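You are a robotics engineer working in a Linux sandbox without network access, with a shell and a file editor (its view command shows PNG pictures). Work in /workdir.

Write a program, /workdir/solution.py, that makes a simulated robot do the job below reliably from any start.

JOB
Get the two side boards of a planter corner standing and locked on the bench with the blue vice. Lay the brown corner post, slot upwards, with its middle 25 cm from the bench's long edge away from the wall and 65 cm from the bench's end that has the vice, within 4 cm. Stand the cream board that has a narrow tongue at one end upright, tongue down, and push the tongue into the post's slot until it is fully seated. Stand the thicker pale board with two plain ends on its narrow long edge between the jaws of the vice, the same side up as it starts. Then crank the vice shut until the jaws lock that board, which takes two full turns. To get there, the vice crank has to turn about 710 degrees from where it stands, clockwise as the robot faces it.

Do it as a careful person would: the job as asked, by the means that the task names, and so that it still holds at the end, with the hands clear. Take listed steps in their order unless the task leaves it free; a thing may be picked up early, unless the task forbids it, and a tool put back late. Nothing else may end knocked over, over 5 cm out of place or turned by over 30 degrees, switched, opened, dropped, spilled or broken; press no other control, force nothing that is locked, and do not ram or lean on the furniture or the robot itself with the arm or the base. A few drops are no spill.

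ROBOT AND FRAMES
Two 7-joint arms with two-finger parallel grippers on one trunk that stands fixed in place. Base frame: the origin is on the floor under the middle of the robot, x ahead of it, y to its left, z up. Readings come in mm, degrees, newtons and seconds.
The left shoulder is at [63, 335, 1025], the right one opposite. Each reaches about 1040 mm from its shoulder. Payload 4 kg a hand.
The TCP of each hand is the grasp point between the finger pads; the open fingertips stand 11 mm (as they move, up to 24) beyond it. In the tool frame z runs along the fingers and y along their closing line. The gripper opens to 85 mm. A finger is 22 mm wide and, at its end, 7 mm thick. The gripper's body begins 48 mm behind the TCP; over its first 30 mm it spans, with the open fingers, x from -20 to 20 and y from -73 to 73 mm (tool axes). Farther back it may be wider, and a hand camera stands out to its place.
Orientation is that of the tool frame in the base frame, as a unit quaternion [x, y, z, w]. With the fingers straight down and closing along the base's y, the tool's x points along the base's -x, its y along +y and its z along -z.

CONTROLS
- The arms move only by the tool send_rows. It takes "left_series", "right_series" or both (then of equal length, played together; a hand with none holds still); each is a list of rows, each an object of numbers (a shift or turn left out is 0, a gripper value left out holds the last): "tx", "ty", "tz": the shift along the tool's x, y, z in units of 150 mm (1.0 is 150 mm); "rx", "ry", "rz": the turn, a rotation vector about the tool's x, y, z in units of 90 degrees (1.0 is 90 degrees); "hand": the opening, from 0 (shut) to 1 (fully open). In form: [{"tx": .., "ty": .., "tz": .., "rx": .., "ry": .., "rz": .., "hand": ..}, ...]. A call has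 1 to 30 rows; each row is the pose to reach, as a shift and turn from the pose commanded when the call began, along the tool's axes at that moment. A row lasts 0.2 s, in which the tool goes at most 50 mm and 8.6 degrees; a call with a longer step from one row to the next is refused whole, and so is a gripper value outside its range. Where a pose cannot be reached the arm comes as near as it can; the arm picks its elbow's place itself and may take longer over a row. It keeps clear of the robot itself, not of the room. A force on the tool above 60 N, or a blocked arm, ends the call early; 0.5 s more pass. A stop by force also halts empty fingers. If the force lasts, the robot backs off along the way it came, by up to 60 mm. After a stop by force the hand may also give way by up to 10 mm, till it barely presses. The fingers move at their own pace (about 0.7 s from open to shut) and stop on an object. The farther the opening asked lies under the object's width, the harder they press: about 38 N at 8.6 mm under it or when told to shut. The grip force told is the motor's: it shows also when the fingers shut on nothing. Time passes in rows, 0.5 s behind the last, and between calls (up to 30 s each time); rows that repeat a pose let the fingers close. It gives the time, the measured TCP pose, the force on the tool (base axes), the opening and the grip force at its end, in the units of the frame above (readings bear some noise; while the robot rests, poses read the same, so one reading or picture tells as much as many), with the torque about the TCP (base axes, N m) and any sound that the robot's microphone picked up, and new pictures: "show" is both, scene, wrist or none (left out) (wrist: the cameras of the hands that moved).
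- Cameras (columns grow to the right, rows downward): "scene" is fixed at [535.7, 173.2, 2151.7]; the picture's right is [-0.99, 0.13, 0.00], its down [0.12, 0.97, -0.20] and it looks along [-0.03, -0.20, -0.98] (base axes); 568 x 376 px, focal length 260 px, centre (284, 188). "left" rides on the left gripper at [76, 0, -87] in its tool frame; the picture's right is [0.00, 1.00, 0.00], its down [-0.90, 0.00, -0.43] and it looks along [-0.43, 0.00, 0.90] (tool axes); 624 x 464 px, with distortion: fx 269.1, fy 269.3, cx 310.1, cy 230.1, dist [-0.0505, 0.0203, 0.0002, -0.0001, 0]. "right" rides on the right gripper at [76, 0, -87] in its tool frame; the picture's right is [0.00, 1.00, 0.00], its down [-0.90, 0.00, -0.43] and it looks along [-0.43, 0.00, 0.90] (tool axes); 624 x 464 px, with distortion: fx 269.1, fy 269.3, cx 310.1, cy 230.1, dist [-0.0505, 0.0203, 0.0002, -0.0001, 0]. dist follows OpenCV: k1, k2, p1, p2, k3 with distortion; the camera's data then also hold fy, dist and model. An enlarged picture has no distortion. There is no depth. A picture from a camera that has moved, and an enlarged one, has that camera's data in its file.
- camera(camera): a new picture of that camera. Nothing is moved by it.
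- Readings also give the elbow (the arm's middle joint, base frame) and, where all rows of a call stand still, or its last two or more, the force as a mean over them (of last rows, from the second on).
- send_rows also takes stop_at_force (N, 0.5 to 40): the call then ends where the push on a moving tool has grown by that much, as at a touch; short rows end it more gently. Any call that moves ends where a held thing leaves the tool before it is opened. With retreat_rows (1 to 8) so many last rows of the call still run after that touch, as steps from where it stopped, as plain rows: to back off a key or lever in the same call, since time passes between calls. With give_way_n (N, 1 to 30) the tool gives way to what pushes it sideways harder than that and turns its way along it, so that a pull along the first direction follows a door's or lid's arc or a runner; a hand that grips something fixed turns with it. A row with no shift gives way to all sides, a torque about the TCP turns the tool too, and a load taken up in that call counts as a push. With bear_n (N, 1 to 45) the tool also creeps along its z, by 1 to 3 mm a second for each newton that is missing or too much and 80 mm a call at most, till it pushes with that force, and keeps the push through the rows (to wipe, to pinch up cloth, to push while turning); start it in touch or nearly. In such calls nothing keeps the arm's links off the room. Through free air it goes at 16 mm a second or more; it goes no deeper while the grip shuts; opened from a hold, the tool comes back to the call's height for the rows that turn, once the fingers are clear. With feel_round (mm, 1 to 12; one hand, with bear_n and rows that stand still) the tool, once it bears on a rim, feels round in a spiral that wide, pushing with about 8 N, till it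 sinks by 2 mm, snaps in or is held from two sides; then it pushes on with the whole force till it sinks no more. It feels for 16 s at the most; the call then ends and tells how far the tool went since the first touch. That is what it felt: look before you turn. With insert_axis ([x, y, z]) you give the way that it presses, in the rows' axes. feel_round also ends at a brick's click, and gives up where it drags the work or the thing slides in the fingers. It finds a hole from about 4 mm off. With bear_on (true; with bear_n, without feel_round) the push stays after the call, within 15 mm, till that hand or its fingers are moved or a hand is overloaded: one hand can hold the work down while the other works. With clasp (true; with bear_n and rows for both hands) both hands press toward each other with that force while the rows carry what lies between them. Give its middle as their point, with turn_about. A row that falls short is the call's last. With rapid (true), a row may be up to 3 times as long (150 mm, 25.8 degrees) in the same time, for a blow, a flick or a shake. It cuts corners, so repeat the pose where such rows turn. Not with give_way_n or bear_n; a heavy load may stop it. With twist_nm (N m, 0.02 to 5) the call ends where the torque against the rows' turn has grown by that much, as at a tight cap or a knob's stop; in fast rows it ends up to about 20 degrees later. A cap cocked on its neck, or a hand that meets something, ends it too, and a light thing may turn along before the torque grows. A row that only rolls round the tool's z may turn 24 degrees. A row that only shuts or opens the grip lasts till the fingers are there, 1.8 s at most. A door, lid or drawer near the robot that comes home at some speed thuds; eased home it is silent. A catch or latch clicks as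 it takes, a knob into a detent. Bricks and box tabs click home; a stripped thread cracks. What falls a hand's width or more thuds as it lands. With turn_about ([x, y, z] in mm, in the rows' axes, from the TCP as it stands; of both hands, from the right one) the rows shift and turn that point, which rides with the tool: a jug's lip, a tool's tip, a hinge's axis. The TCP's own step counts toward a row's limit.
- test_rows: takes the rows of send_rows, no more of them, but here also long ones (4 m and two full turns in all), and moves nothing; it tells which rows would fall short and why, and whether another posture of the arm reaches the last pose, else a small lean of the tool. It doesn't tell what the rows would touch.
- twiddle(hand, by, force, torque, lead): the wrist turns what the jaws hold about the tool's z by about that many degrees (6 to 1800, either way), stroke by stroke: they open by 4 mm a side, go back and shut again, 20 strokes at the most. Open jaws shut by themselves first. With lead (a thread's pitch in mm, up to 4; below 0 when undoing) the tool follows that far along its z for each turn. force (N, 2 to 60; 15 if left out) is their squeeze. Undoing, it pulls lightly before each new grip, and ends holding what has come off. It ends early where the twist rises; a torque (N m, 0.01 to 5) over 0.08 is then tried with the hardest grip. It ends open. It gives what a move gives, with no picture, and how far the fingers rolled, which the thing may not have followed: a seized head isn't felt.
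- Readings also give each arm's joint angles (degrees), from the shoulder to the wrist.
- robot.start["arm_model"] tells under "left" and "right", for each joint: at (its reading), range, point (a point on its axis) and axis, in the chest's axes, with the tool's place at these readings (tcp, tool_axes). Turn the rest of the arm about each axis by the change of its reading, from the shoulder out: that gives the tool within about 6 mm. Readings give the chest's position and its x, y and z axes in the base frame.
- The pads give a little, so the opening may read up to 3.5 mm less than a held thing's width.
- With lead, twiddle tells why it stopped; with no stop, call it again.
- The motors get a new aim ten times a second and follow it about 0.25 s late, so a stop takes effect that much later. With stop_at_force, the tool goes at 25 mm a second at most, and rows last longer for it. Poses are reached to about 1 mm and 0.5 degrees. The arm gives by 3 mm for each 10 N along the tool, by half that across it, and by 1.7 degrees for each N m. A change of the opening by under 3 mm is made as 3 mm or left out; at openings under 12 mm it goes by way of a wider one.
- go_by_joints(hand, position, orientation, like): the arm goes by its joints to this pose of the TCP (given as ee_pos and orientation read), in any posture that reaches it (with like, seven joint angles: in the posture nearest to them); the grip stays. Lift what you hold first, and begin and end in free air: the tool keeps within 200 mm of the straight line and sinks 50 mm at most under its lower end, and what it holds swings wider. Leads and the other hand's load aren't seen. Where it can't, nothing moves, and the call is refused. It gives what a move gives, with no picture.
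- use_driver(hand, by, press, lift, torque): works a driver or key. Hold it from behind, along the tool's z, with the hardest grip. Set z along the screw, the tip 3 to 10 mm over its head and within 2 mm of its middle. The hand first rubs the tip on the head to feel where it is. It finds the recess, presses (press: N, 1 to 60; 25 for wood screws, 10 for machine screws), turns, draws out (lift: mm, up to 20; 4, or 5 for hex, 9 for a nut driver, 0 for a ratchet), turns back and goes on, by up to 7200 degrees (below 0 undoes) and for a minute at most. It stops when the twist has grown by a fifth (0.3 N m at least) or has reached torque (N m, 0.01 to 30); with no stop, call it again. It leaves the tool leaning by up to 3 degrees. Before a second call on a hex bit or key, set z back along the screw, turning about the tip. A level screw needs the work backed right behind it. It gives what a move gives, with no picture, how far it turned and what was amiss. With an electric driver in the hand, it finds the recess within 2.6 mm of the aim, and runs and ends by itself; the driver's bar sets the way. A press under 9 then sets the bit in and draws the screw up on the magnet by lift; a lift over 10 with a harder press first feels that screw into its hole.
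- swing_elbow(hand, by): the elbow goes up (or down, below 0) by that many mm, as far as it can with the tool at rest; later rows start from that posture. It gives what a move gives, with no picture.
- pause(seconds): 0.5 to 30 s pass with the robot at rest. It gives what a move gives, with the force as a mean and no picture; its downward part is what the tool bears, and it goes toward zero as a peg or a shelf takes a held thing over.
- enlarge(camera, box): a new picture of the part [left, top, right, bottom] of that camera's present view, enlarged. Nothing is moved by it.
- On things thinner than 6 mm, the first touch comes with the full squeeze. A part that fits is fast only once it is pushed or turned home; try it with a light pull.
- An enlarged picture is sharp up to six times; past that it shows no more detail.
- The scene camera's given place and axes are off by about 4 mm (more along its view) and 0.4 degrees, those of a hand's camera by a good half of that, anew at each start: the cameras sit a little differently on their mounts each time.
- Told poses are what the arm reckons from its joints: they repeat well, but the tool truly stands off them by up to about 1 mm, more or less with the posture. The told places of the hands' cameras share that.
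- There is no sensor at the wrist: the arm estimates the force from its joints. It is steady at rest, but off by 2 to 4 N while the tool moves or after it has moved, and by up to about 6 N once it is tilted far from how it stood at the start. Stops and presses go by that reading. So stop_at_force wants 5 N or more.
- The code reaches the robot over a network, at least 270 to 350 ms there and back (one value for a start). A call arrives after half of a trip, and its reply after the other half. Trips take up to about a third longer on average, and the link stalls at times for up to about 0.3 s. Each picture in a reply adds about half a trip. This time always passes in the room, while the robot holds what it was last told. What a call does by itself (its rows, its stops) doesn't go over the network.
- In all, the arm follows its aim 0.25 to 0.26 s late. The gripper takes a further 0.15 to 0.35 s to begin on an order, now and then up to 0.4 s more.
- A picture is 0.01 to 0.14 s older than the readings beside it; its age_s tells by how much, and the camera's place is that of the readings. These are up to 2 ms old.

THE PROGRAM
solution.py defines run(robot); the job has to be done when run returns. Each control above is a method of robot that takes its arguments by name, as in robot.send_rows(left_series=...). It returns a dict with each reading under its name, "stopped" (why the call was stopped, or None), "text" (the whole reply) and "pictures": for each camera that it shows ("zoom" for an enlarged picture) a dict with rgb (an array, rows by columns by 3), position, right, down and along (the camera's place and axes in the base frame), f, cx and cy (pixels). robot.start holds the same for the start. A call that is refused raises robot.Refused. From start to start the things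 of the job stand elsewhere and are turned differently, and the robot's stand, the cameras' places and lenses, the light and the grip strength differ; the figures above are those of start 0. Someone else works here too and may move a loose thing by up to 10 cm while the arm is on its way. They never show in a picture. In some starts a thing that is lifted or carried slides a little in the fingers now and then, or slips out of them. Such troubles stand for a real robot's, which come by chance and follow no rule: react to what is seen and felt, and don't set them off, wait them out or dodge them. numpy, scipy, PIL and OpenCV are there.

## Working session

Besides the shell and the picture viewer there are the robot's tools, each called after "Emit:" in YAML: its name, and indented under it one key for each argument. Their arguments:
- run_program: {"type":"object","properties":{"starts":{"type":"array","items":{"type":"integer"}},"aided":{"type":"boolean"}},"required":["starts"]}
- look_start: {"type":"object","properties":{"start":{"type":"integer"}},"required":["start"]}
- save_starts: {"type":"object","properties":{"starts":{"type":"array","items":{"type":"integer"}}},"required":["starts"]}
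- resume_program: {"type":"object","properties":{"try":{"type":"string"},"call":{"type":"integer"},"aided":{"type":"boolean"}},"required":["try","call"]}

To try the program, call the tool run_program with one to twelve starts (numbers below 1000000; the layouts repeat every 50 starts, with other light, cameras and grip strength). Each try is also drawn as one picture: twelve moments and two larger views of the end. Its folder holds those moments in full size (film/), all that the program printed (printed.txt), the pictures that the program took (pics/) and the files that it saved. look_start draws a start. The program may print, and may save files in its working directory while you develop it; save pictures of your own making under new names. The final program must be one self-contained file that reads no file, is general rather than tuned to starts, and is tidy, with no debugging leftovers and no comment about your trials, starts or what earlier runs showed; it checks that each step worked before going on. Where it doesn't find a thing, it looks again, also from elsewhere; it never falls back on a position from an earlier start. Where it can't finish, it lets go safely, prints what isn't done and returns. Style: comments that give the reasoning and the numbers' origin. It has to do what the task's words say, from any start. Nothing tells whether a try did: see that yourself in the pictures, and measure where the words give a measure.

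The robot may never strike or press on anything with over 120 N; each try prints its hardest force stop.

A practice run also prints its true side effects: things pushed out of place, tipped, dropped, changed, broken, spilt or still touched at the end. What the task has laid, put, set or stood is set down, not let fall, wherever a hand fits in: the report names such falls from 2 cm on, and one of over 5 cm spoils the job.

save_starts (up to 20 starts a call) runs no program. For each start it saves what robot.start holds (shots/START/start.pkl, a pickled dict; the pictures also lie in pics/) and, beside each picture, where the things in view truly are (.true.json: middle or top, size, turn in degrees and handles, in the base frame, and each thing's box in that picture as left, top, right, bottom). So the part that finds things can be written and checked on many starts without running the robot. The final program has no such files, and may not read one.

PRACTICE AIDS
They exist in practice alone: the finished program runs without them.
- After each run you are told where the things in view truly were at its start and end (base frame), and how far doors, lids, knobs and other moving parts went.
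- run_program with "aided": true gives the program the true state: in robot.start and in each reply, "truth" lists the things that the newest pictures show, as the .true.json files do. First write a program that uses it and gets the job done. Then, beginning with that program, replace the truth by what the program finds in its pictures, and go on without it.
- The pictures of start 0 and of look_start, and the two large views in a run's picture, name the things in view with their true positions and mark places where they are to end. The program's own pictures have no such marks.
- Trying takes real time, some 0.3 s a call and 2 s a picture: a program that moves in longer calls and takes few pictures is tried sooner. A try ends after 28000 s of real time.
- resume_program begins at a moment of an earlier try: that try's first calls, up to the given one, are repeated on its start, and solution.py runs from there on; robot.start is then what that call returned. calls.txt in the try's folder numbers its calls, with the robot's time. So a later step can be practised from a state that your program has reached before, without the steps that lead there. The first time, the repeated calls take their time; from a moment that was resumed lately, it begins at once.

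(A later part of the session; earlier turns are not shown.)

```bash
cd /workdir; cat src/p6_plan.py src/p7_survey.py
```

```text
# ---------------------------------------------------------------------------- planning
# Costs rank the ways of doing a step: 1 is one clear drawback, such as a joint near its limit
# or a hand that passes close to something. What can't be done costs infinitely much.

POST_GOAL = (250.0, 650.0)      # from the bench's front edge and from its vice end
HOVER = 110.0                   # from here the camera shows most of a part, at 0.7 mm a pixel
DETOUR = 4.0                    # the cost of having to shift a part before it can be taken
# How high a part is over its place before it comes down: the depth it sinks in, and some air.
HEADROOM = {BENCH: 30.0, POST: TONGUE_TIP - SHOULDER + 45, VICE: VICE_TOP - VICE_BED + 30}


def shortfall(value, enough):
    return np.maximum(0, 1 - value / enough)


def room_cost(gap, least):
    return shortfall(gap, 25) if gap >= least else np.inf


def best_posture(arm, world, waypoints, postures=None):
    """The cost of following the waypoints, and the posture to begin in."""
    poses = through(waypoints, 50.0, 15.0)
    tracks = arm.trace(arm.postures(waypoints[0]) if postures is None else postures, [waypoints[0], *poses])
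    if not len(tracks):
        return np.inf, None
    # Drawbacks: limits, an elbow swung far out, and a straight wrist, whose rolls may flip.
    costs = (shortfall(arm.room(tracks).min(1), 20).sum(1) + np.abs(tracks[..., 2]).max(1) / 120
             + shortfall(np.abs(tracks[..., 5]).min(1), 20))
    for k in np.argsort(costs)[:4]:
        if world.distance(arm.spine(tracks[k]), [arm.column]).min() > LINK_RADIUS + 10:
            return costs[k], tracks[k, 0]
    return np.inf, None


@dataclass
class Grip:
    """A way to hold a part across its width."""
    tool: np.ndarray    # the tool's pose in the part's frame
    width: float        # between the pads when they touch
    drags: bool         # too poor a hold to lift the part, which has to stay on the bench
    cost: float

    @property
    def opening(self):
        return min(OPEN, round(self.width) + 18)


@dataclass
class Transfer:
    """A way to bring a part to a goal, where it rests on base."""
    arm: Chain
    part: Shape
    grip: Grip
    goal: np.ndarray
    base: Shape
    cost: float = 0.0
    lift: float = 0.0
    posture: np.ndarray = None

    def route(self, world):
        """The hand's waypoints: in, hover, grasp, lifted, above, release, leave, out."""
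        grasp, release = world[self.part] @ self.grip.tool, self.goal @ self.grip.tool
        hover, leave = grasp @ shift(z=-HOVER), release @ shift(z=-HOVER)
        lifted = self.arm.in_reach(shift(z=self.lift) @ grasp) if self.lift else grasp
        headroom = 0 if self.grip.drags else HEADROOM[self.base]
        above = shift(z=max(headroom, lifted[2, 3] - release[2, 3])) @ release
        return [self.arm.raised(hover), hover, grasp, lifted, above, release, leave, self.arm.raised(leave)]

    def check(self, world, posture=None):
        """Choose the lowest lift that clears everything, and a posture; return what they cost.

        With a posture given, the hand already hovers over the part.
        """
        part, hold = self.part, invert(self.grip.tool)
        done, claws = world.after(part, self.goal), fingers(self.grip.opening)

        def arm_cost():
            if posture is not None:
                return best_posture(self.arm, done, self.route(world)[1:], posture[None])[0]
            cost, self.posture = best_posture(self.arm, done, self.route(world))
            return cost

        def carries_clear():
            lifted, above = self.route(world)[3:5]
            way = [lifted, *line(lifted, above, 25.0, 8.0)]
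            ignore = [part, BENCH] if self.grip.drags else [part]
            least = min(12, world.gap(part, [world[part]], ignore) - 1) if self.grip.drags else 12
            return (world.gap(part, [pose @ hold for pose in way], ignore) > least
                    and world.gap(HAND, way, [part]) > 10 and world.gap(claws, way, [part, BENCH]) > 8)

        lifts = (0,) if self.grip.drags else (30, 60, 95, 135, 185, 260)
        self.lift = lifts[0]
        cost = arm_cost()
        if cost == np.inf:
            return cost
        route = self.route(world)
        for state, waypoints in ((world, route[:3]), (done, route[:-4:-1])):
            way = through(waypoints)[:-1]
            if state.gap(HAND, way) < 5 or state.gap(claws, way, [part, self.base]) < 3:
                return np.inf
        for self.lift in lifts:
            if carries_clear():
                return (cost if self.lift == lifts[0] else arm_cost()) + self.lift / 300
        return np.inf


@functools.lru_cache(maxsize=None)
def grips(part, base):
    """The ways to hold a part that is to be put on base."""
    length, width, height = part.size
    if base is POST:
        # Tilted toward the tongue, the hand ends up tilted the other way once the board stands,
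        # with the camera below, where it sees tongue and slot. The mass centre is at -10.
        ways = itertools.product((0,), (25, 35, 45, 55), (-10, -45, -75), (24, 18))
    elif base is VICE:
        # The board stands 11 mm above the jaws; only the thin last 7 mm of a finger fit beside it.
        ways = itertools.product((0, 180), (0, 15, -15, 30, -30, 45), (0,), (15,))
    else:
        ways = itertools.product((0, 180), (0, 15, -15, 30, -30, 45, 60, 70),
                                 (0, 30 - length / 2, 15 - length / 2), (min(34, height - 6), 20))
    found = {}
    for side, tilt, offset, depth in ways:
        # The fingertips' lowest corner goes that deep, with the pads' middle at the offset.
        tip, lean = fingertip(width), np.radians(tilt)
        z = height / 2 - depth + tip * np.cos(lean) + 11 * abs(np.sin(lean))
        tool = turn(z=side) @ hand_pose(offset - (tip - 10) * np.sin(lean), 0, z, 0, tilt)
        x, _, z = apply(invert(tool), (TONGUE_TIP + 20, 0, 0)) - CAMERA_PLACE
        if part.distance(invert(tool), HAND.skin).min() < 5 or (base is POST and x > 0.23 * z):
            continue        # the palm would touch, or the slot would lie beyond the picture's rim
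        drags = base is BENCH and offset != 0
        cost = abs(tilt - 35 * (base is POST)) / 60 + abs(offset) / 100 + shortfall(depth, 34) + drags
        found.setdefault((side, tilt, offset), Grip(tool, width, drags, cost))
    return [*found.values(), *(leaning_grips(part) if (part, base) == (PLAIN, BENCH) else ())]


def leaning_grips(part):
    """For a board that lies crosswise and too far off, the hand leans over it from the side.

    The far pad lies on the far top edge and the near fingertip on the near face.
    """
    length, width, height = part.size
    for side, lean, tilt, offset in itertools.product((0, 180), (15, -15, 25, -25, 35, -35), (0, 25),
                                                      (0, 30 - length / 2)):
        sine, cosine = np.sin(np.radians(abs(lean))), np.cos(np.radians(lean))
        past_edge = 12
        span = width * cosine + (width * sine + past_edge) * sine / cosine
        edge = turn(z=side) @ shift(offset, np.sign(lean) * width / 2, height / 2) @ turn(x=lean)
        tool = (edge @ shift(0, -np.sign(lean) * span / 2, -past_edge) @ hand_pose(0, 0, 0, 0, tilt)
                @ shift(z=-fingertip(span)))
        yield Grip(tool, span, True, 2.5 + abs(lean) / 15 + tilt / 60 + abs(offset) / 200)


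def hand_room(world, grip, pose, *touched):
    """What it costs that other things are near the hand when it holds a part at a pose."""
    tool = [pose @ grip.tool]
    return (room_cost(world.gap(HAND, tool, touched[:1]), 8)
            + room_cost(world.gap(fingers(grip.opening), tool, touched), 3))


def plan_transfer(world, arms, part, goals, base, banned=(), below=np.inf):
    """The cheapest transfer to one of the goals, given as (pose, cost); None if there is none."""
    options = []
    for arm, grip in itertools.product(arms, grips(part, base)):
        grasp = world[part] @ grip.tool
        if not arm.reaches(grasp) or (room := hand_room(world, grip, world[part], part, BENCH)) == np.inf:
            continue
        for goal, cost in goals:
            release = goal @ grip.tool
            stretches = np.array([arm.stretch(grasp), arm.stretch(release)])
            cost += (grip.cost + room + shortfall(WRIST_REACH - stretches, 70).sum()
                     + abs(wrap(heading(release[:, 1]) - heading(grasp[:, 1]))) / 300)
            if stretches[1] < WRIST_REACH - 6 and not any(
                    arm is other and max(apart(grasp, a) + apart(release, b)) < 10 for other, a, b in banned):
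                options.append(Transfer(arm, part, grip, goal, base, cost))
    best = None
    for option in sorted(options, key=lambda option: option.cost)[:100]:
        if option.cost + 0.4 >= below:
            break
        if option.arm.reaches(option.goal @ option.grip.tool):
            option.cost += hand_room(world, option.grip, option.goal, part, base)
            option.cost += option.check(world) if option.cost < below else 0
            if option.cost < below:
                best, below = option, option.cost
    return best


def in_slot(post, side=90):
    """The tongued board with its shoulders on the post."""
    return post @ shift(z=POST.size[2] / 2) @ turn(z=side) @ turn(y=90) @ shift(x=-SHOULDER)


def in_vice(vice, side=90):
    return vice @ shift(z=VICE_BED + PLAIN.size[2] / 2) @ turn(z=side)


def plan_tongued(world, arms, banned=()):
    goals = [(in_slot(world[POST], side), 0) for side in (90, -90)]
    return plan_transfer(world, arms, TONGUED, goals, POST, banned)


def plan_plain(world, arms, banned=()):
    goals = [(in_vice(world[VICE], side), 0) for side in (90, -90)]
    return plan_transfer(world, arms, PLAIN, goals, VICE, banned)


def slot_cost(world, arms):
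    """How well any arm could work at the slot, whatever way the tongued board came there."""
    costs = []
    for arm, side, grip in itertools.product(arms, (90, -90), grips(TONGUED, POST)[:6:3]):
        release = in_slot(world[POST], side) @ grip.tool
        if arm.reaches(release):
            route = [shift(z=HEADROOM[POST]) @ release, release, release @ shift(z=-HOVER)]
            costs.append(best_posture(arm, world, route)[0])
    return min(costs, default=np.inf)


def plan_post(world, arms, banned=()):
    """The post's turn is free. It is chosen so that the boards can follow, if possible at once."""
    options = []
    for yaw in range(0, 180, 15):
        goal = world[BENCH] @ shift(*POST_GOAL, POST.size[2] / 2) @ turn(z=yaw)
        laid = world.after(POST, goal)
        cost = room_cost(world.gap(POST, [goal], [POST, BENCH]) - 8, 4)
        if cost < np.inf:
            options.append((cost, slot_cost(laid, arms), laid))
    best, below = None, np.inf
    for cost, at_slot, laid in sorted(options, key=lambda option: option[0] + option[1]):
        goals = [(laid[POST] @ turn(z=side), cost) for side in (0, 180)]
        if post := plan_transfer(world, arms, POST, goals, BENCH, banned, below - at_slot - 0.5):
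            tongued = plan_tongued(laid, arms)
            post.cost += tongued.cost if tongued else at_slot + DETOUR
            if post.cost < below and not plan_plain(laid.after(TONGUED, in_slot(laid[POST])), arms):
                post.cost += DETOUR
            if post.cost < below:
                best, below = post, post.cost
    return best


def plan_aside(world, arms, part, next_plan, banned=()):
    """Bring a part to a free place, off the post's goal, from which next_plan(world) succeeds.

    Failing that, to any free place clearly nearer to the robot.
    """
    bench, start = world[BENCH], world[part]
    centre = apply(bench, [(*POST_GOAL, 30)])
    holds = [(arm, grip) for arm, grip in itertools.product(arms, grips(part, BENCH))
             if arm.reaches(start @ grip.tool) and hand_room(world, grip, start, part, BENCH) < np.inf]
    if not holds:
        return None
    lifts = any(not grip.drags for _, grip in holds)

    def awkwardness(pose):
        """How far beyond easy reach a part lies; a hand can tilt along it, so that way is cheap."""
        shoulders = np.abs(apply(invert(pose), [arm.shoulder for arm in arms]))
        return max(0, np.hypot(np.maximum(shoulders[:, 0] - 130, 0), shoulders[:, 1]).min() - 600) / 80

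    goals = []
    step = 45 if lifts else 25
    for i, j, yaw in itertools.product(range(-9, 10), range(-9, 10), range(-180, 180, 20)):
        goal = shift(i * step, j * step) @ start @ turn(z=yaw)
        cost = np.hypot(i, j) * step / 400 + abs(yaw) / 300
        if (abs(yaw) <= 90 or part is TONGUED) and cost > 0.1:
            goals.append((goal, cost + awkwardness(goal)))
    ends = np.outer((-0.5, 0.5), (part.size[0], 0, 0))
    fallback, tried = None, []
    queue = [(cost, k, 0) for k, (_, cost) in enumerate(goals)]
    heapq.heapify(queue)
    while queue and len(tried) < 60:
        cost, k, judged = heapq.heappop(queue)
        goal = goals[k][0]
        if not judged:
            if apply(invert(bench) @ goal, ends)[:, 0].min() > 25:
                # The post, 155 mm to its corners, should be free to lie any way round.
                cost += 0 if part is POST else 6 * shortfall(part.distance(goal, centre)[0], 185)
                gap = world.gap(part, [goal], [part, BENCH])
                if gap > 20:
                    heapq.heappush(queue, (cost + 2 * shortfall(gap, 55), k, 1))
            continue
        if (any(np.less(apart(goal, other), (2.5 * step, 15)).all() for other in tried)
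                or all(arm.stretch(goal @ grip.tool) > WRIST_REACH - 6 for arm, grip in holds)):
            continue
        tried.append(goal)
        useful = next_plan(world.after(part, goal))
        if useful or (not fallback and awkwardness(goal) < awkwardness(start) - 0.5):
            ways = [(goal @ turn(z=side), cost) for side in ((0,) if part is TONGUED else (0, 180))]
            plan = plan_transfer(world, arms, part, ways, BENCH, banned)
            if plan and useful:
                return plan
            fallback = fallback or plan
    return fallback


def post_is_laid(world):
    """The job allows 40 mm; the bench's edges are known to within 10."""
    return np.hypot(*(invert(world[BENCH]) @ world[POST])[:2, 3] - POST_GOAL) < 25


def tongue_is_seated(world):
    return any(np.less(apart(world[TONGUED], in_slot(world[POST], side)), (5, 5)).all() for side in (90, -90))


def plain_is_in_vice(world):
    across, along, up = (invert(world[VICE]) @ world[PLAIN])[:3, 3] - (0, 0, VICE_BED + PLAIN.size[2] / 2)
    return abs(across) < 15 and abs(along) < 40 and abs(up) < 5


def plan_next(world, arms, banned=()):
    """The next transfer in the job's order, or one that makes way for it; None if there is none."""
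    def aside(part, next_plan):
        return plan_aside(world, arms, part, next_plan, banned)

    def tongued(state):
        return plan_tongued(state, arms, banned)

    def plain(state):
        return plan_plain(state, arms, banned)

    def plain_later(state):
        return plain(state.after(TONGUED, in_slot(state[POST])))

    def plain_alone(state):
        return plain(state.after(POST, shift(z=-1000)))

    if not post_is_laid(world):
        # A board far off has to be dragged nearer, which is easiest before the post lies there.
        if not plain_alone(world) and (plan := aside(PLAIN, plain_alone)):
            return plan
        if plan := plan_post(world, arms, banned):
            return plan
        centre = apply(world[BENCH], [(*POST_GOAL, 30)])
        for part, next_plan in ((PLAIN, plain_alone), (TONGUED, bool)):
            in_the_way = (part.distance(world[part], centre)[0] < 170
                          or part.distance(world[part], apply(world[POST], POST.skin)).min() < 45)
            if in_the_way and (plan := aside(part, next_plan)):
                return plan
        return aside(POST, lambda state: plan_post(state, arms, banned))
    if not tongue_is_seated(world):
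        if not plain_is_in_vice(world) and not plain_later(world) and (plan := aside(PLAIN, plain_later)):
            return plan
        return tongued(world) or aside(TONGUED, tongued) or plan_post(world, arms, banned)
    return plain(world) or aside(PLAIN, plain)


@dataclass
class Cranking:
    """A way to hold the crank's handle. The handle spins on its pin, so the hand keeps its turn."""
    arm: Chain
    tool: np.ndarray    # the tool's pose in the handle's frame
    cost: float
    posture: np.ndarray = None

    def at(self, world, angle):
        return handle_pose(world[VICE], angle) @ self.tool


def plan_cranking(world, arms, first, last, banned=()):
    options = []
    for roll, lean, side in itertools.product(range(-80, 81, 20), (10, 25, 40, 55), (0, 180)):
        # The hand leans back from the vice, or its body would meet the hub at the circle's bottom.
        tool = turn(x=roll) @ hand_pose(-5, 0, 0, 0, lean) @ turn(z=side)
        circle = [handle_pose(world[VICE], angle) @ tool for angle in range(0, 360, 20)]
        cost = (room_cost(world.gap(HAND, circle), 10) + room_cost(world.gap(fingers(OPEN), circle), 5)
                + abs(lean - 25) / 40 + abs(roll) / 120 + side / 400)
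        options += [Cranking(arm, tool, cost) for arm in arms
                    if not any(arm is other.arm and np.allclose(tool, other.tool) for other in banned)]
    best, below = None, np.inf
    for option in sorted(options, key=lambda option: option.cost):
        if option.cost + 0.3 >= below:
            break
        circle = [option.at(world, angle) for angle in np.arange(first, last + 30, 20)]
        hover, leave = (option.at(world, angle) @ shift(z=-HOVER) for angle in (first, last))
        route = [option.arm.raised(hover), hover, *circle, leave, option.arm.raised(leave)]
        cost, option.posture = best_posture(option.arm, world, route)
        if option.cost + cost < below and world.gap(HAND, through(route[:3]) + through(route[-3:])) > 10:
            best, below = option, option.cost + cost
    return best


# ---------------------------------------------------------------------------- looking

class Workplace:
    """The robot's two arms and what they know of the bench."""

    def __init__(self, robot):
        self.robot = robot
        self.arms = [Arm(robot, "left"), Arm(robot, "right")]
        self.facing = 0.0               # the way across the bench, once that is known
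        self.scene_error = np.zeros(3)
        self.world = None
        self.crank = None

    def park(self, arm):
        """Swing an arm out along the bench's edge, clear of the other arm and the scene camera."""
        yaw = np.clip(self.facing + 90 * np.sign(arm.shoulder[1]), -130, 130)
        yaw = np.sign(arm.shoulder[1]) * max(90, abs(yaw))
        arm.travel(shift(*arm.shoulder[:2]) @ turn(z=yaw) @ hand_pose(340, 0, TRAVEL_Z, 0, 0))

    def send_out(self, arm, pose, posture=None):
        for other in self.arms:
            if other is not arm:
                self.park(other)
        arm.travel(pose, posture)

    def scene(self):
        for arm in self.arms:
            self.park(arm)
        view = View(self.robot.camera(camera="scene")["pictures"]["scene"])
        view.move(-self.scene_error)
        return view

    def views_of(self, point):
        """Hand camera views of a point: by the nearer arm first, then from elsewhere."""
        near, far = sorted(self.arms, key=lambda arm: np.linalg.norm(point - arm.shoulder))
        for arm, aside, back in ((near, 0, 60), (near, 15, 180), (far, 0, 60)):
            self.send_out(arm, arm.viewpoint(point, aside, back))
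            yield arm.look()

    def find_vice_roughly(self):
        """In the first picture, else with the arms out of the way, else with the hand cameras."""
        def views():
            yield View(self.robot.start["pictures"]["scene"])
            yield self.scene()
            for y in (-450, 0, 450):
                yield next(self.views_of(np.array([600, y, BENCH_Z])))

        grid = Grid(shift(z=BENCH_Z), 0, 1000, -900, 900, 7.0)
        for view in views():
            if fit := find_vice(view, grid):
                return fit.pose
        raise Trouble("the vice is nowhere to be seen")

    def survey(self):
        """Find the vice, the bench's edges, the three parts and the room between the rest."""
        vice = self.find_vice_roughly()
        self.facing = heading(vice[:, 0])
        scene = self.scene()
        views = []
        for view in self.views_of(apply(vice, (-60, 60, 0))):
            views.append(view)
            if fit := find_vice(view, Grid(vice, -300, 300, -300, 300, 5.0)):
                break
        else:
            raise Trouble("the hand cameras do not find the vice")
        vice = fit.pose
        # The scene camera is off by up to 15 mm on the bench; the vice shows by how much.
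        seen = fit_edges(scene, VICE, vice, level(20, 2))
        if seen.support > 0.6:
            self.scene_error += place_of(seen.pose) - place_of(vice)
            scene.move(place_of(vice) - place_of(seen.pose))

        # The vice is bolted on square and flush with the front edge; the end is searched widely.
        bench = vice @ shift(VICE_BASE[0], -200)
        support = 0
        for view, spans in ((scene, (30, 90, 0, 0, 0, 3)), (views[-1], (10, 90, 0, 0, 0, 0.2))):
            fit = fit_edges(view, BENCH, bench, spans, [(VICE, vice)], pivot=vice)
            if fit.support > 0.5:
                bench, support = fit.pose, fit.support
        if not support:
            raise Trouble("the bench's edges are not to be seen")

        self.crank = find_crank([scene, *views], vice)
        self.world = World(Clutter(bench), {BENCH: bench, VICE: vice, CRANK_SWEEP: vice,
                                            **{arm.column: shift(*arm.shoulder) for arm in self.arms}})
        for part in NAMES:
            self.search(part, scene, views)
        for view in (scene, *views):
            self.world.clutter.carve(view, self.world.around())
        self.dump = (scene, views)

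    def spot(self, part, view, near=None):
        """Look for a part in a view: within 20 cm of a pose, or all over the bench."""
        bench = self.world[BENCH]
        if near is None:
            grid = Grid(bench, -150, BENCH_DEPTH + 50, 0, 1700, 6.0)
        else:
            grid = Grid(shift(*near[:2, 3], BENCH_Z), -330, 330, -330, 330, 5.0)
        fit = find_part(view, part, bench, grid, self.world.around(part))
        if fit:
            self.world.poses[part] = fit.pose
        return fit

    def search(self, part, scene, views):
        """Find a part anywhere on the bench and make sure of it with a hand camera."""
        if fit := self.spot(part, scene):
            for view in self.views_of(place_of(fit.pose)):
                views.append(view)
                if self.spot(part, view, fit.pose):
                    return
        for along in (450, 800, 1150):
            for view in self.views_of(apply(self.world[BENCH], (280, along, 0))):
                views.append(view)
                if self.spot(part, view):
                    return
        raise Trouble(f"the {NAMES[part]} is nowhere to be seen")
```

```bash
cd /workdir; cat dev/viz.py dev/t10.py dev/par.sh dev/r1.py dev/sheet.py; ls runs; ls runs/* | head -40
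```

```text
from sol import *
import pickle,time
from lay import truth
np.set_printoptions(suppress=True,precision=1,linewidth=200)
def start(s): return pickle.load(open(f'/workdir/shots/{s}/start.pkl','rb'))
def true_vice(T): return shift(*T['vice crank']['pivot'][:2],850)@turn(z=heading(T['vice crank']['axis']))@shift(146)
TN={POST:'mortised post',TONGUED:'tenoned rail',PLAIN:'door rail'}
def true_pose(T,sh): t=T[TN[sh]]; return shift(*t['centre'][:2],850+sh.size[2]/2)@turn(z=t['yaw'])
def overlay(pic,view,items,size=400,pad=15):
    P=np.vstack([view.project(apply(p,sh.marks)) for sh,p,_ in items]).clip(0,view.extent); lo=P.min(0)-pad; hi=P.max(0)+pad; k=size/(hi-lo).max(); c=(lo+hi)/2
    M=np.array([[k,0,size/2-k*c[0]],[0,k,size/2-k*c[1]]]); im=cv2.warpAffine(pic['rgb'],M,(size,size),flags=cv2.INTER_CUBIC)
    for sh,p,col in items:
        pts=apply(p,sh.marks); ok=~sh.hides(p,view.eye,pts,-.4)&view.sees(pts)
        for q in view.project(pts[ok])@M[:,:2].T+M[:,2]: cv2.circle(im,tuple(np.int32(q*16)),12,col,-1,cv2.LINE_AA,4)
    return im
def tile(ims,cols,out='/workdir/view/a.png'):
    ims=list(ims)
    while len(ims)%cols: ims.append(0*ims[0])
    cv2.imwrite(out,np.vstack([np.hstack(ims[i:i+cols]) for i in range(0,len(ims),cols)])[:,:,::-1])
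def tool_of(d,c):
    tool=shift(*d[c+'_ee_pos']); tool[:3,:3]=Rotation.from_quat(d[c+'_orientation']).as_matrix(); return tool
def true_bench(T): return true_vice(T)@shift(-131,-220)
KEYS={'bench':BENCH,'vice':VICE,'sweep':CRANK_SWEEP,'post':POST,'plain':PLAIN,'tongued':TONGUED}
def load_survey(path):
    d=pickle.load(open(path+'/survey.pkl','rb')); poses={KEYS[k]:v for k,v in d['poses'].items()}; views=[]
    for e in d['views']:
        v=View.__new__(View); v.__dict__.update(e); v.colour=np.float32(v.colour); v.blinds=[(s,p) for p in e['blinds'] for s in (PALM,fingers(85))]; views.append(v)
    w=World(Clutter(poses[BENCH]),poses)
    return w,views
def draw_world(w,k=3,extra=()):
    c=w.clutter; h=(c.solid*np.arange(1,c.solid.shape[2]+1)).max(2)
    im=cv2.applyColorMap(np.uint8(h*9),cv2.COLORMAP_JET)[:,:,::-1].copy(); im[h==0]=255
    im=cv2.resize(im,None,fx=k,fy=k,interpolation=cv2.INTER_NEAREST)
    for sh,p in [*w.around(),*extra]:
        for q in c.grid.indices(apply(p,sh.skin)).T: cv2.circle(im,(int((q[1]+.5)*k),int((q[0]+.5)*k)),0,(0,0,0) if (sh,) and not any(p is e[1] for e in extra) else (255,0,255),1)
    q=c.grid.indices(apply(w[BENCH],[(250,650,0)])).T[0]; cv2.circle(im,(int(q[1]*k),int(q[0]*k)),4,(0,160,0),1)
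    return im[::-1,::-1].copy()
def rgb_of(v):
    l,r,y=np.moveaxis(v.colour,2,0); g=l-(r-y)/3; return np.uint8(np.clip(np.exp(np.dstack([g+r,g,g-y]))-8,0,255))
def hand_view(d,c):
    p=d['pictures'][c]; v=View(p); tool=tool_of(d,c)
    f=fit_edges(v,FINGERTIPS,tool,(7,7,7,0,0,0),pivot=tool)
    return View(p,shift(*(place_of(tool)-place_of(f.pose))@v.pose[:3,:3]),[(PALM,tool),(fingers(85),tool)]),(invert(tool)@f.pose)[:3,3]
_CL=None
def true_world(s):
    global _CL
    d=start(s); T=truth(s); arms=[Chain(d,'left'),Chain(d,'right')]; arms[0].side='L'; arms[1].side='R'; B=true_bench(T); V=true_vice(T)
    c=Clutter(B); x,y=c.grid.x,c.grid.y; c.solid=np.zeros((*x.shape,39),bool)
    for box,h in [((400,560,790,935),26),((270,520,1050,1270),20),((575,750,410,750),26),((330,690,55,315),1),((751,999,-200,2000),26)]: c.solid[within(x,y,box),:h]=True
    return World(c,{BENCH:B,VICE:V,CRANK_SWEEP:V,**{a.column:shift(*a.shoulder) for a in arms},**{sh:true_pose(T,sh) for sh in NAMES}}),arms
def say(t,w=None):
    if t is None: return '-'
    g=t.grip.tool; tilt=np.degrees(np.arctan2(g[0,2],-g[2,2])); lean=np.degrees(np.arcsin(g[2,1]))
    return '%s%s%s%.1f t%d%s%s h%d'%(NAMES[t.part][:2],{BENCH:'b',POST:'S',VICE:'V'}[t.base],t.arm.side[0].upper(),t.cost,round(tilt),' l%d'%round(lean) if abs(lean)>1 else '',' drag' if t.grip.drags else '',t.lift)
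import sys,collections
class Why:
    "count the lines at which planner functions return inf"
    def __enter__(s):
        s.c=collections.Counter()
        def prof(f,ev,arg):
            if ev=='return' and f.f_code.co_filename.endswith('sol.py') and f.f_code.co_name in('check','best_posture','trace','room_cost'):
                n=f.f_code.co_name
                if n=='trace':
                    if not len(arg):
                        L=f.f_locals; k=arg.shape[1]/len(L['poses']); m=L.get('moved'); j=tuple(sorted(set(L['self'].room(m).argmin(1)[L['self'].room(m).min(1)<=3]+1))) if m is not None and len(m) else 'ik'
                        s.c['trace%.1f:%s'%(k,''.join(map(str,j)))]+=1
                    return
                v=arg[0] if isinstance(arg,tuple) else arg
                s.c[n+(':%d'%(f.f_back.f_lineno if n=='room_cost' else f.f_lineno) if v==np.inf else ' ok')]+=1
        sys.setprofile(prof); return s
    def __exit__(s,*a): sys.setprofile(None); print(dict(s.c.most_common(12)))
from viz import *
import sys
for s in eval(sys.argv[1]):
    w,arms=true_world(s); t0=time.time(); out='%2d '%s
    for k in range(9):
        if post_is_laid(w) and tongue_is_seated(w) and plain_is_in_vice(w): break
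        p=plan_next(w,arms); out+=' | '+say(p)
        if p is None: break
        w=w.after(p.part,p.goal)
    print(out,'%.0fs'%(time.time()-t0),flush=True)
export OMP_NUM_THREADS=1 OPENBLAS_NUM_THREADS=1
python3 $1 "list($2)[0::2]" > /tmp/a.txt 2>&1 &  python3 $1 "list($2)[1::2]" > /tmp/b.txt 2>&1; wait; cat /tmp/a.txt /tmp/b.txt | sort -n -s -k1,1

def run(robot):
    import pickle,time
    t=time.time()
    w=Workplace(robot); w.survey()
    scene,views=w.dump
    names={BENCH:'bench',VICE:'vice',CRANK_SWEEP:'sweep',POST:'post',PLAIN:'plain',TONGUED:'tongued'}
    def pack(v): d=dict(v.__dict__); d['colour']=np.float16(d['colour']); d['blinds']=[p for _,p in v.blinds][:1]; return d
    pickle.dump(dict(poses={names[k]:v for k,v in w.world.poses.items() if k in names},views=[pack(v) for v in [scene,*views]],crank=w.crank),open('survey.pkl','wb'))
    print('crank',w.crank,'views',len(views),'t',round(time.time()-t))
import sys,glob
from PIL import Image,ImageDraw
def sheet(fs,cols=3,out='/workdir/view/a.png',sc=1.0):
    w,h=int(624*sc),int(464*sc)
    im=Image.new('RGB',(w*cols,h*((len(fs)+cols-1)//cols)))
    for i,f in enumerate(fs):
        a=Image.open(f); a.thumbnail((w,h)); ImageDraw.Draw(a).text((3,3),f.split('/')[-1],fill=(255,0,0)); im.paste(a,(w*(i%cols),h*(i//cols)))
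    im.save(out)
if __name__=='__main__':
    d=sys.argv[1]
    if d=='last': d=sorted(glob.glob('/workdir/runs/*'))[-1]
    fs=sorted(f for f in glob.glob(d+'/pics/*.png') if '000_' not in f)
    if len(sys.argv)>2: fs=eval('fs[%s]'%sys.argv[2]) if ',' not in sys.argv[2] else [fs[int(i)] for i in sys.argv[2].split(',') if i]
    print([f.split('/')[-1] for f in fs])
    sheet(fs,int(sys.argv[3]) if len(sys.argv)>3 else 3,sc=float(sys.argv[4]) if len(sys.argv)>4 else 1)
002_start1
004_start0
005_start0
006_start0
007_start0
008_start0
009_start0
010_start0
011_start0
012_start0
012_start13
013_start0
013_start13
013_start31
runs/002_start1:
pics

runs/004_start0:
calls.txt
film
film.png
pics
printed.txt
solution.py
x01_zvice.pkl
x02_right.pkl
x03_zright.pkl
x04_right.pkl
x05_right.pkl
x06_right.pkl
x07_left.pkl
x08_left.pkl
x09_left.pkl
x10_left.pkl
x11_scene.pkl

runs/005_start0:
calls.txt
film
film.png
pics
printed.txt
solution.py
x01_left.pkl
x02_left.pkl
x03_left.pkl
x04_left.pkl
x05_right.pkl
x06_zscene.pkl
x07_right.pkl
x08_right.pkl

runs/006_start0:
calls.txt
```

```bash
cd /workdir; cat dev/xlib.py; for f in dev/e3.py dev/e4.py dev/e5.py dev/e6.py dev/e7.py; do echo "--- $f"; cat $f; done; cat runs/013_start0/calls.txt | cut -c1-200 | head -40; cat dev/lay.py
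```

```text
import numpy as np, cv2, pickle, time
from scipy.spatial.transform import Rotation as Rot
def Rz(a): return Rot.from_euler('z',a,degrees=True).as_matrix()
def Ry(a): return Rot.from_euler('y',a,degrees=True).as_matrix()
def Rx(a): return Rot.from_euler('x',a,degrees=True).as_matrix()
DOWN=np.diag([-1.,1,-1])
class X:
    def __init__(s,robot):
        s.r=robot; s.s=dict(robot.start); s.n=0; s.q=False; s.log=[]
    def up(s,rep):
        s.s.update(rep); s.last=rep
        if rep.get('stopped'): print('   STOPPED',rep['stopped'][:150])
        return rep
    def pose(s,h): return np.array(s.s[h+'_ee_pos'],float), Rot.from_quat(s.s[h+'_orientation']).as_matrix()
    def rows(s,h,poses,grip=None):
        p0,R0=s.pose(h); out=[]
        for p,R in poses:
            t=R0.T@(np.array(p)-p0)/150; r=Rot.from_matrix(R0.T@R).as_rotvec(degrees=True)/90
            d=dict(zip(['tx','ty','tz','rx','ry','rz'],map(float,[*t,*r])))
            if grip is not None: d['hand']=grip/85
            out.append(d)
        return out
    def move(s,h,p,R=None,step=35,rs=7,grip=None,**kw):
        p0,R0=s.pose(h); p=np.array(p,float)
        if R is None: R=R0
        rv=Rot.from_matrix(R0.T@R).as_rotvec()
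        n=max(1,int(np.ceil(max(np.linalg.norm(p-p0)/step,np.degrees(np.linalg.norm(rv))/rs))))
        P=[(p0+(p-p0)*k/n,R0@Rot.from_rotvec(rv*k/n).as_matrix()) for k in range(1,n+1)]
        for i in range(0,n,25):
            rep=s.up(s.r.send_rows(**{h+'_series':s.rows(h,P[i:i+25],grip)},**kw))
            if rep.get('stopped'): break
        p1,R1=s.pose(h)
        print('mv',np.round(p).astype(int),'e',np.round(p1-p,1),'%.1f'%np.degrees(Rot.from_matrix(R1.T@R).magnitude()),'F',s.s[h+'_ft_force'],'w',s.s[h+'_gripper_width'],s.s[h+'_gripper_force'],*(['q',np.round(s.s[h+'_joint angles']).astype(int)] if s.q else []))
        return rep
    def grip(s,h,w):
        rep=s.up(s.r.send_rows(**{h+'_series':[{'hand':w/85}]}))
        print('grip',h,w,s.s[h+'_gripper_width'],s.s[h+'_gripper_force'],'F',s.s[h+'_ft_force'])
        return rep
    def pic(s,c,name=None):
        rep=s.up(s.r.camera(camera=c)); s.save(rep,name or c); return rep['pictures'][c]
    def zoom(s,c,box,name=None):
        rep=s.up(s.r.enlarge(camera=c,box=box)); s.save(rep,name or 'z'+c); return rep['pictures']['zoom']
    def save(s,rep,name):
        s.n+=1
        pickle.dump({k:v for k,v in s.s.items()},open('x%02d_%s.pkl'%(s.n,name),'wb'))
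class Kin:
    def __init__(s,start,h):
        m=start['arm_model'][h]; C=np.array(start['chest axes'],float).T; o=np.array(start['chest position'],float)
        s.q0=np.array(m['at']); s.rng=np.array(m['range']); s.pt=np.array(m['point'])@C.T+o; s.ax=np.array(m['axis'])@C.T
        s.ax/=np.linalg.norm(s.ax,axis=1)[:,None]
        s.p=C@np.array(m['tcp'])+o; s.R=C@np.array(m['tool_axes']).T
    def fk(s,q):
        R=np.eye(3); t=np.zeros(3); P=[];A=[]
        Rs=Rot.from_rotvec(s.ax*np.radians(np.array(q)-s.q0)[:,None]).as_matrix()
        for i in range(7):
            P.append(R@s.pt[i]+t); A.append(R@s.ax[i])
            t=t+R@(s.pt[i]-Rs[i]@s.pt[i]); R=R@Rs[i]
        return R@s.p+t,R@s.R,np.array(P),np.array(A)
    def ik(s,p,R,q,it=60):
        q=np.array(q,float)
        for k in range(it):
            p1,R1,P,A=s.fk(q)
            e=np.r_[(p-p1)/300,Rot.from_matrix(R@R1.T).as_rotvec()]
            if np.linalg.norm(e)<1e-3: break
            J=np.vstack([np.cross(A,p1-P).T/300,A.T])
            dq=J.T@np.linalg.solve(J@J.T+1e-3*np.eye(6),e)
            dq*=min(1,.3/np.abs(dq).max())
            q=np.clip(q+np.degrees(dq),s.rng[:,0]+1,s.rng[:,1]-1)
        return q,np.linalg.norm(e)
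    def best(s,p,R):
        out=[]
        for j7 in(-120,0,120):
            for j6 in (90,-60):
                q,e=s.ik(np.array(p,float),R,[0,30,0,70,0,j6,j7])
                if e<2e-3: out.append((abs(q[2])+.5*abs(q[4])+.1*abs(q[6]),q))
        return min(out,key=lambda a:a[0])[1] if out else None
def jump(x,h,p,R):
    q=Kin(x.r.start,h).best(p,R)
    if q is None: print('no ik',p); return
    try:
        x.up(x.r.go_by_joints(hand=h,position=list(map(float,p)),orientation=Rot.from_matrix(R).as_quat().tolist(),like=q.tolist()))
    except x.r.Refused as e: print('refused',e); return
    p1,R1=x.pose(h)
    print('jump',h,p,np.round(p1-p,1),'like',np.round(q),'got',x.s[h+'_joint angles'],'t',x.s['time_s'])
U=Rz(180)@DOWN
def tr(x,*names):
    for t in x.last.get('truth',[]):
        if t['name'] in names: print('     ',t['name'],t.get('centre'),t.get('yaw'),t.get('tilt'),t.get('foot_top_z'),t.get('now'))

def get(x,name):
    t=[t for t in x.last['truth'] if t['name']==name][0]; return np.array(t['centre']),t['yaw']
--- dev/e3.py
def run(robot):
    x=X(robot); h='left'
    R=Rz(82)@U
    jump(x,h,[518,122,1100],R)
    x.move(h,[518,122,980],R); x.pic(h)
    p,a=get(x,'mortised post'); R=Rz(a+180)@U
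    x.move(h,[*p[:2],935],R); x.pic(h)
    x.move(h,[*p[:2],885],R,stop_at_force=10)
    x.grip(h,0)
    x.move(h,[*p[:2],905],R,step=10); tr(x,'mortised post')
    x.up(robot.pause(seconds=1)); print(x.s[h+'_ft_force']); x.pic(h)
    R=Rz(90)@U
    x.move(h,[690,165,905],R,step=20)
    x.move(h,[690,165,875],R,step=5,stop_at_force=8); tr(x,'mortised post')
    x.grip(h,85)
    x.move(h,[690,165,1000],R); x.pic(h); tr(x,'mortised post')
    pp,pa=get(x,'mortised post')
    x.move(h,[650,400,1000],R); x.pic(h)
    p,a=get(x,'tenoned rail')
    th=35; G=U@Ry(th); O=Rz(a); R=O@G
    p=p+O@[-10,0,11]
    x.move(h,p-R[:,2]*50,R)
    x.move(h,p,R,stop_at_force=10)
    x.grip(h,0); x.pic(h)
    x.move(h,p+[0,0,40],R); tr(x,'tenoned rail')
    x.move(h,[620,400,1060],R)
    O2=Rz(pa+90)@np.array([[0,0,-1],[0,-1,0],[-1,0,0]],float).T; R2=O2@G
    x.q=True
    x.move(h,[pp[0]-11,pp[1],915+109+10],R2); x.pic(h); x.zoom(h,[190,20,430,200]); tr(x,'tenoned rail','mortised post')
--- dev/e4.py
def run(robot):
    x=X(robot); h='left'
    print(list(robot.start.keys())[-6:])
    p,R=x.pose(h)
    for k in range(12):
        p0,_=x.pose(h)
        t=R.T@np.array([0,0,-5.])/150
        x.up(robot.send_rows(left_series=[dict(tx=t[0]*j/2,ty=t[1]*j/2,tz=t[2]*j/2) for j in (1,2,2,2)]))
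        print(k,np.round(x.pose(h)[0]-p,1),x.s[h+'_ft_force'],x.s[h+'_ft_torque'],[v for k,v in x.last.items() if 'sound' in k or 'hear' in k])
        if x.s[h+'_ft_force'][2]>30: break
    x.pic(h); x.zoom(h,[190,20,430,200]); tr(x,'tenoned rail','mortised post')
    x.grip(h,85)
    p,R=x.pose(h)
    x.move(h,p-R[:,2]*80,R); x.pic(h); tr(x,'tenoned rail','mortised post')
--- dev/e5.py
def run(robot):
    x=X(robot)
    jump(x,'left',[450,330,1200],U)
    jump(x,'right',[480,-200,1100],Rz(-90)@U)
    x.move('left',[480,80,1080],Rz(-90)@U@Ry(90))
    x.pic('left'); x.grip('right',45); x.pic('left'); x.zoom('left',[212,100,412,250])
    x.move('right',[480,-200,1100],U); x.pic('left')
--- dev/e6.py
def run(robot):
    x=X(robot); h='left'
    x.move(h,[560,250,1150]); jump(x,h,[350,450,1200],U)
    h='right'; R=Rz(47)@U@Ry(30)
    jump(x,h,[650,-130,1100],R); x.pic(h)
    p,a=get(x,'door rail'); R=Rz(a+180)@U@Ry(30); p[2]=916
    x.move(h,p-R[:,2]*60,R); x.pic(h)
    x.move(h,p,R,stop_at_force=10); x.grip(h,0)
    x.move(h,p+[0,0,130],R); x.pic(h); tr(x,'door rail')
    R=Rz(90)@U@Ry(30)
    x.move(h,[586,-280,1046],R); x.pic(h); tr(x,'door rail')
    x.move(h,[586,-280,990],R)
    x.move(h,[586,-280,955],R,step=3,stop_at_force=8); x.pic(h); tr(x,'door rail')
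    x.grip(h,50); tr(x,'door rail')
    x.move(h,[586,-280,1100],R); x.grip(h,60); x.pic(h); tr(x,'door rail')
    x.q=True
    x.move(h,[360,-280,1100],U); x.pic(h)
    x.move(h,[360,-280,1012],U,stop_at_force=10); x.grip(h,0); x.pic(h)
--- dev/e7.py
def run(robot):
    x=X(robot); h='right'
    x.grip(h,60); x.move(h,[360,-280,1150],U); x.move(h,[350,-560,1200],U)
    h='left'; R=Rx(-40)@U@Ry(30)
    def P(a): return np.array([360,-280-85*np.sin(np.radians(a)),925+85*np.cos(np.radians(a))])
    jump(x,h,P(0)-R[:,2]*100,R); x.grip(h,60)
    x.move(h,P(0),R,stop_at_force=10); x.grip(h,0); x.pic(h)
    p0=P(0); a0=0
    for a in [15,30,60,90,135,180,270,360,540,660,690,700,705,710,715,720,725,730,740]:
        n=max(1,int(np.ceil((a-a0)/10)))
        rows=[dict(zip(['tx','ty','tz'],map(float,R.T@(P(b)-P(a0))/150))) for b in np.linspace(a0,a,n+1)[1:]]
        x.up(robot.send_rows(left_series=rows+rows[-1:]*2,show='scene' if a in(90,180,540,710,740) else 'none')); a0=a
        p,R1=x.pose(h); d=p-[360,-280,925]; F=np.array(x.s[h+'_ft_force'])
        t=np.array([0,-np.cos(np.radians(a)),-np.sin(np.radians(a))])
        print(a,'%.1f r%.1f x%.1f'%(np.degrees(np.arctan2(-d[1],d[2]))%360,np.hypot(*d[1:]),d[0]),'Ft %.1f'%(F@t),F,'Tx',x.s[h+'_ft_torque'][0],x.s[h+'_gripper_width'],[t['now'] for t in x.last['truth'] if 'now' in t and 'vice' in t['name']],[k for k in x.last if k not in robot.start])
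        if x.last['stopped'] or F@t<-35: break
    x.pic(h)
1 8.7 s go_by_joints
2 17.4 s go_by_joints
3 17.7 s camera
4 18.9 s go_by_joints
5 24.7 s go_by_joints
6 25.0 s camera
7 26.6 s go_by_joints
8 29.8 s go_by_joints
9 30.1 s camera
10 39.3 s go_by_joints
11 45.5 s go_by_joints
12 45.8 s camera
13 49.6 s go_by_joints
14 50.0 s camera
15 55.5 s go_by_joints
16 61.4 s go_by_joints
17 61.7 s camera
import json,pickle,numpy as np,glob
def truth(s):
    T={}
    for c in ['scene','left','right']:
        for t in json.load(open(f'/workdir/shots/{s}/pics/000_{c}.true.json'))['things']: T.setdefault(t['name'],t)
    return T
if __name__=='__main__':
  for s in range(40):
    T=truth(s)
    d=pickle.load(open(f'shots/{s}/start.pkl','rb'))
    cr=T['vice crank']; n=np.array(cr['axis'][:2]); n/=np.linalg.norm(n); e=np.array([-n[1],n[0]])
    o=np.array(cr['pivot'][:2])+45*n-190*e
    yaw=np.degrees(np.arctan2(n[1],n[0]))
    def B(p): 
        q=np.array(p[:2])-o; return '(%4d,%4d)'%(q@n,q@e)
    def f(nm): 
        t=T.get(nm)
        if not t: return 'none'
        return '%s %4d'%(B(t['centre']),(t['yaw']-yaw+180)%360-180)+(' TILT' if t['tilt'] else '')
    sc=[t['name'] for t in json.load(open(f'/workdir/shots/{s}/pics/000_scene.true.json'))['things']]
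    print(s,'yaw %d'%yaw,'rob',B([0,0]),'post',f('mortised post'),'ten',f('tenoned rail'),'door',f('door rail'),cr['pivot'],cr['handles'][0][2], 'missing',{'mortised post','joinery bench top','tenoned rail','mortise','door rail','vice jaws','vice crank','vice jaw'}-set(sc), 'f',d['pictures']['scene']['f'],d['pictures']['scene']['rgb'].shape[:2],d['pictures']['left']['f'],d['pictures']['left']['rgb'].shape[:2],d['pictures']['scene']['position'])
    if s==0: S0={k:v.get('size') for k,v in T.items()}
    for k,v in T.items():
        if v.get('size')!=S0.get(k): print('   size',k,v.get('size'))
```

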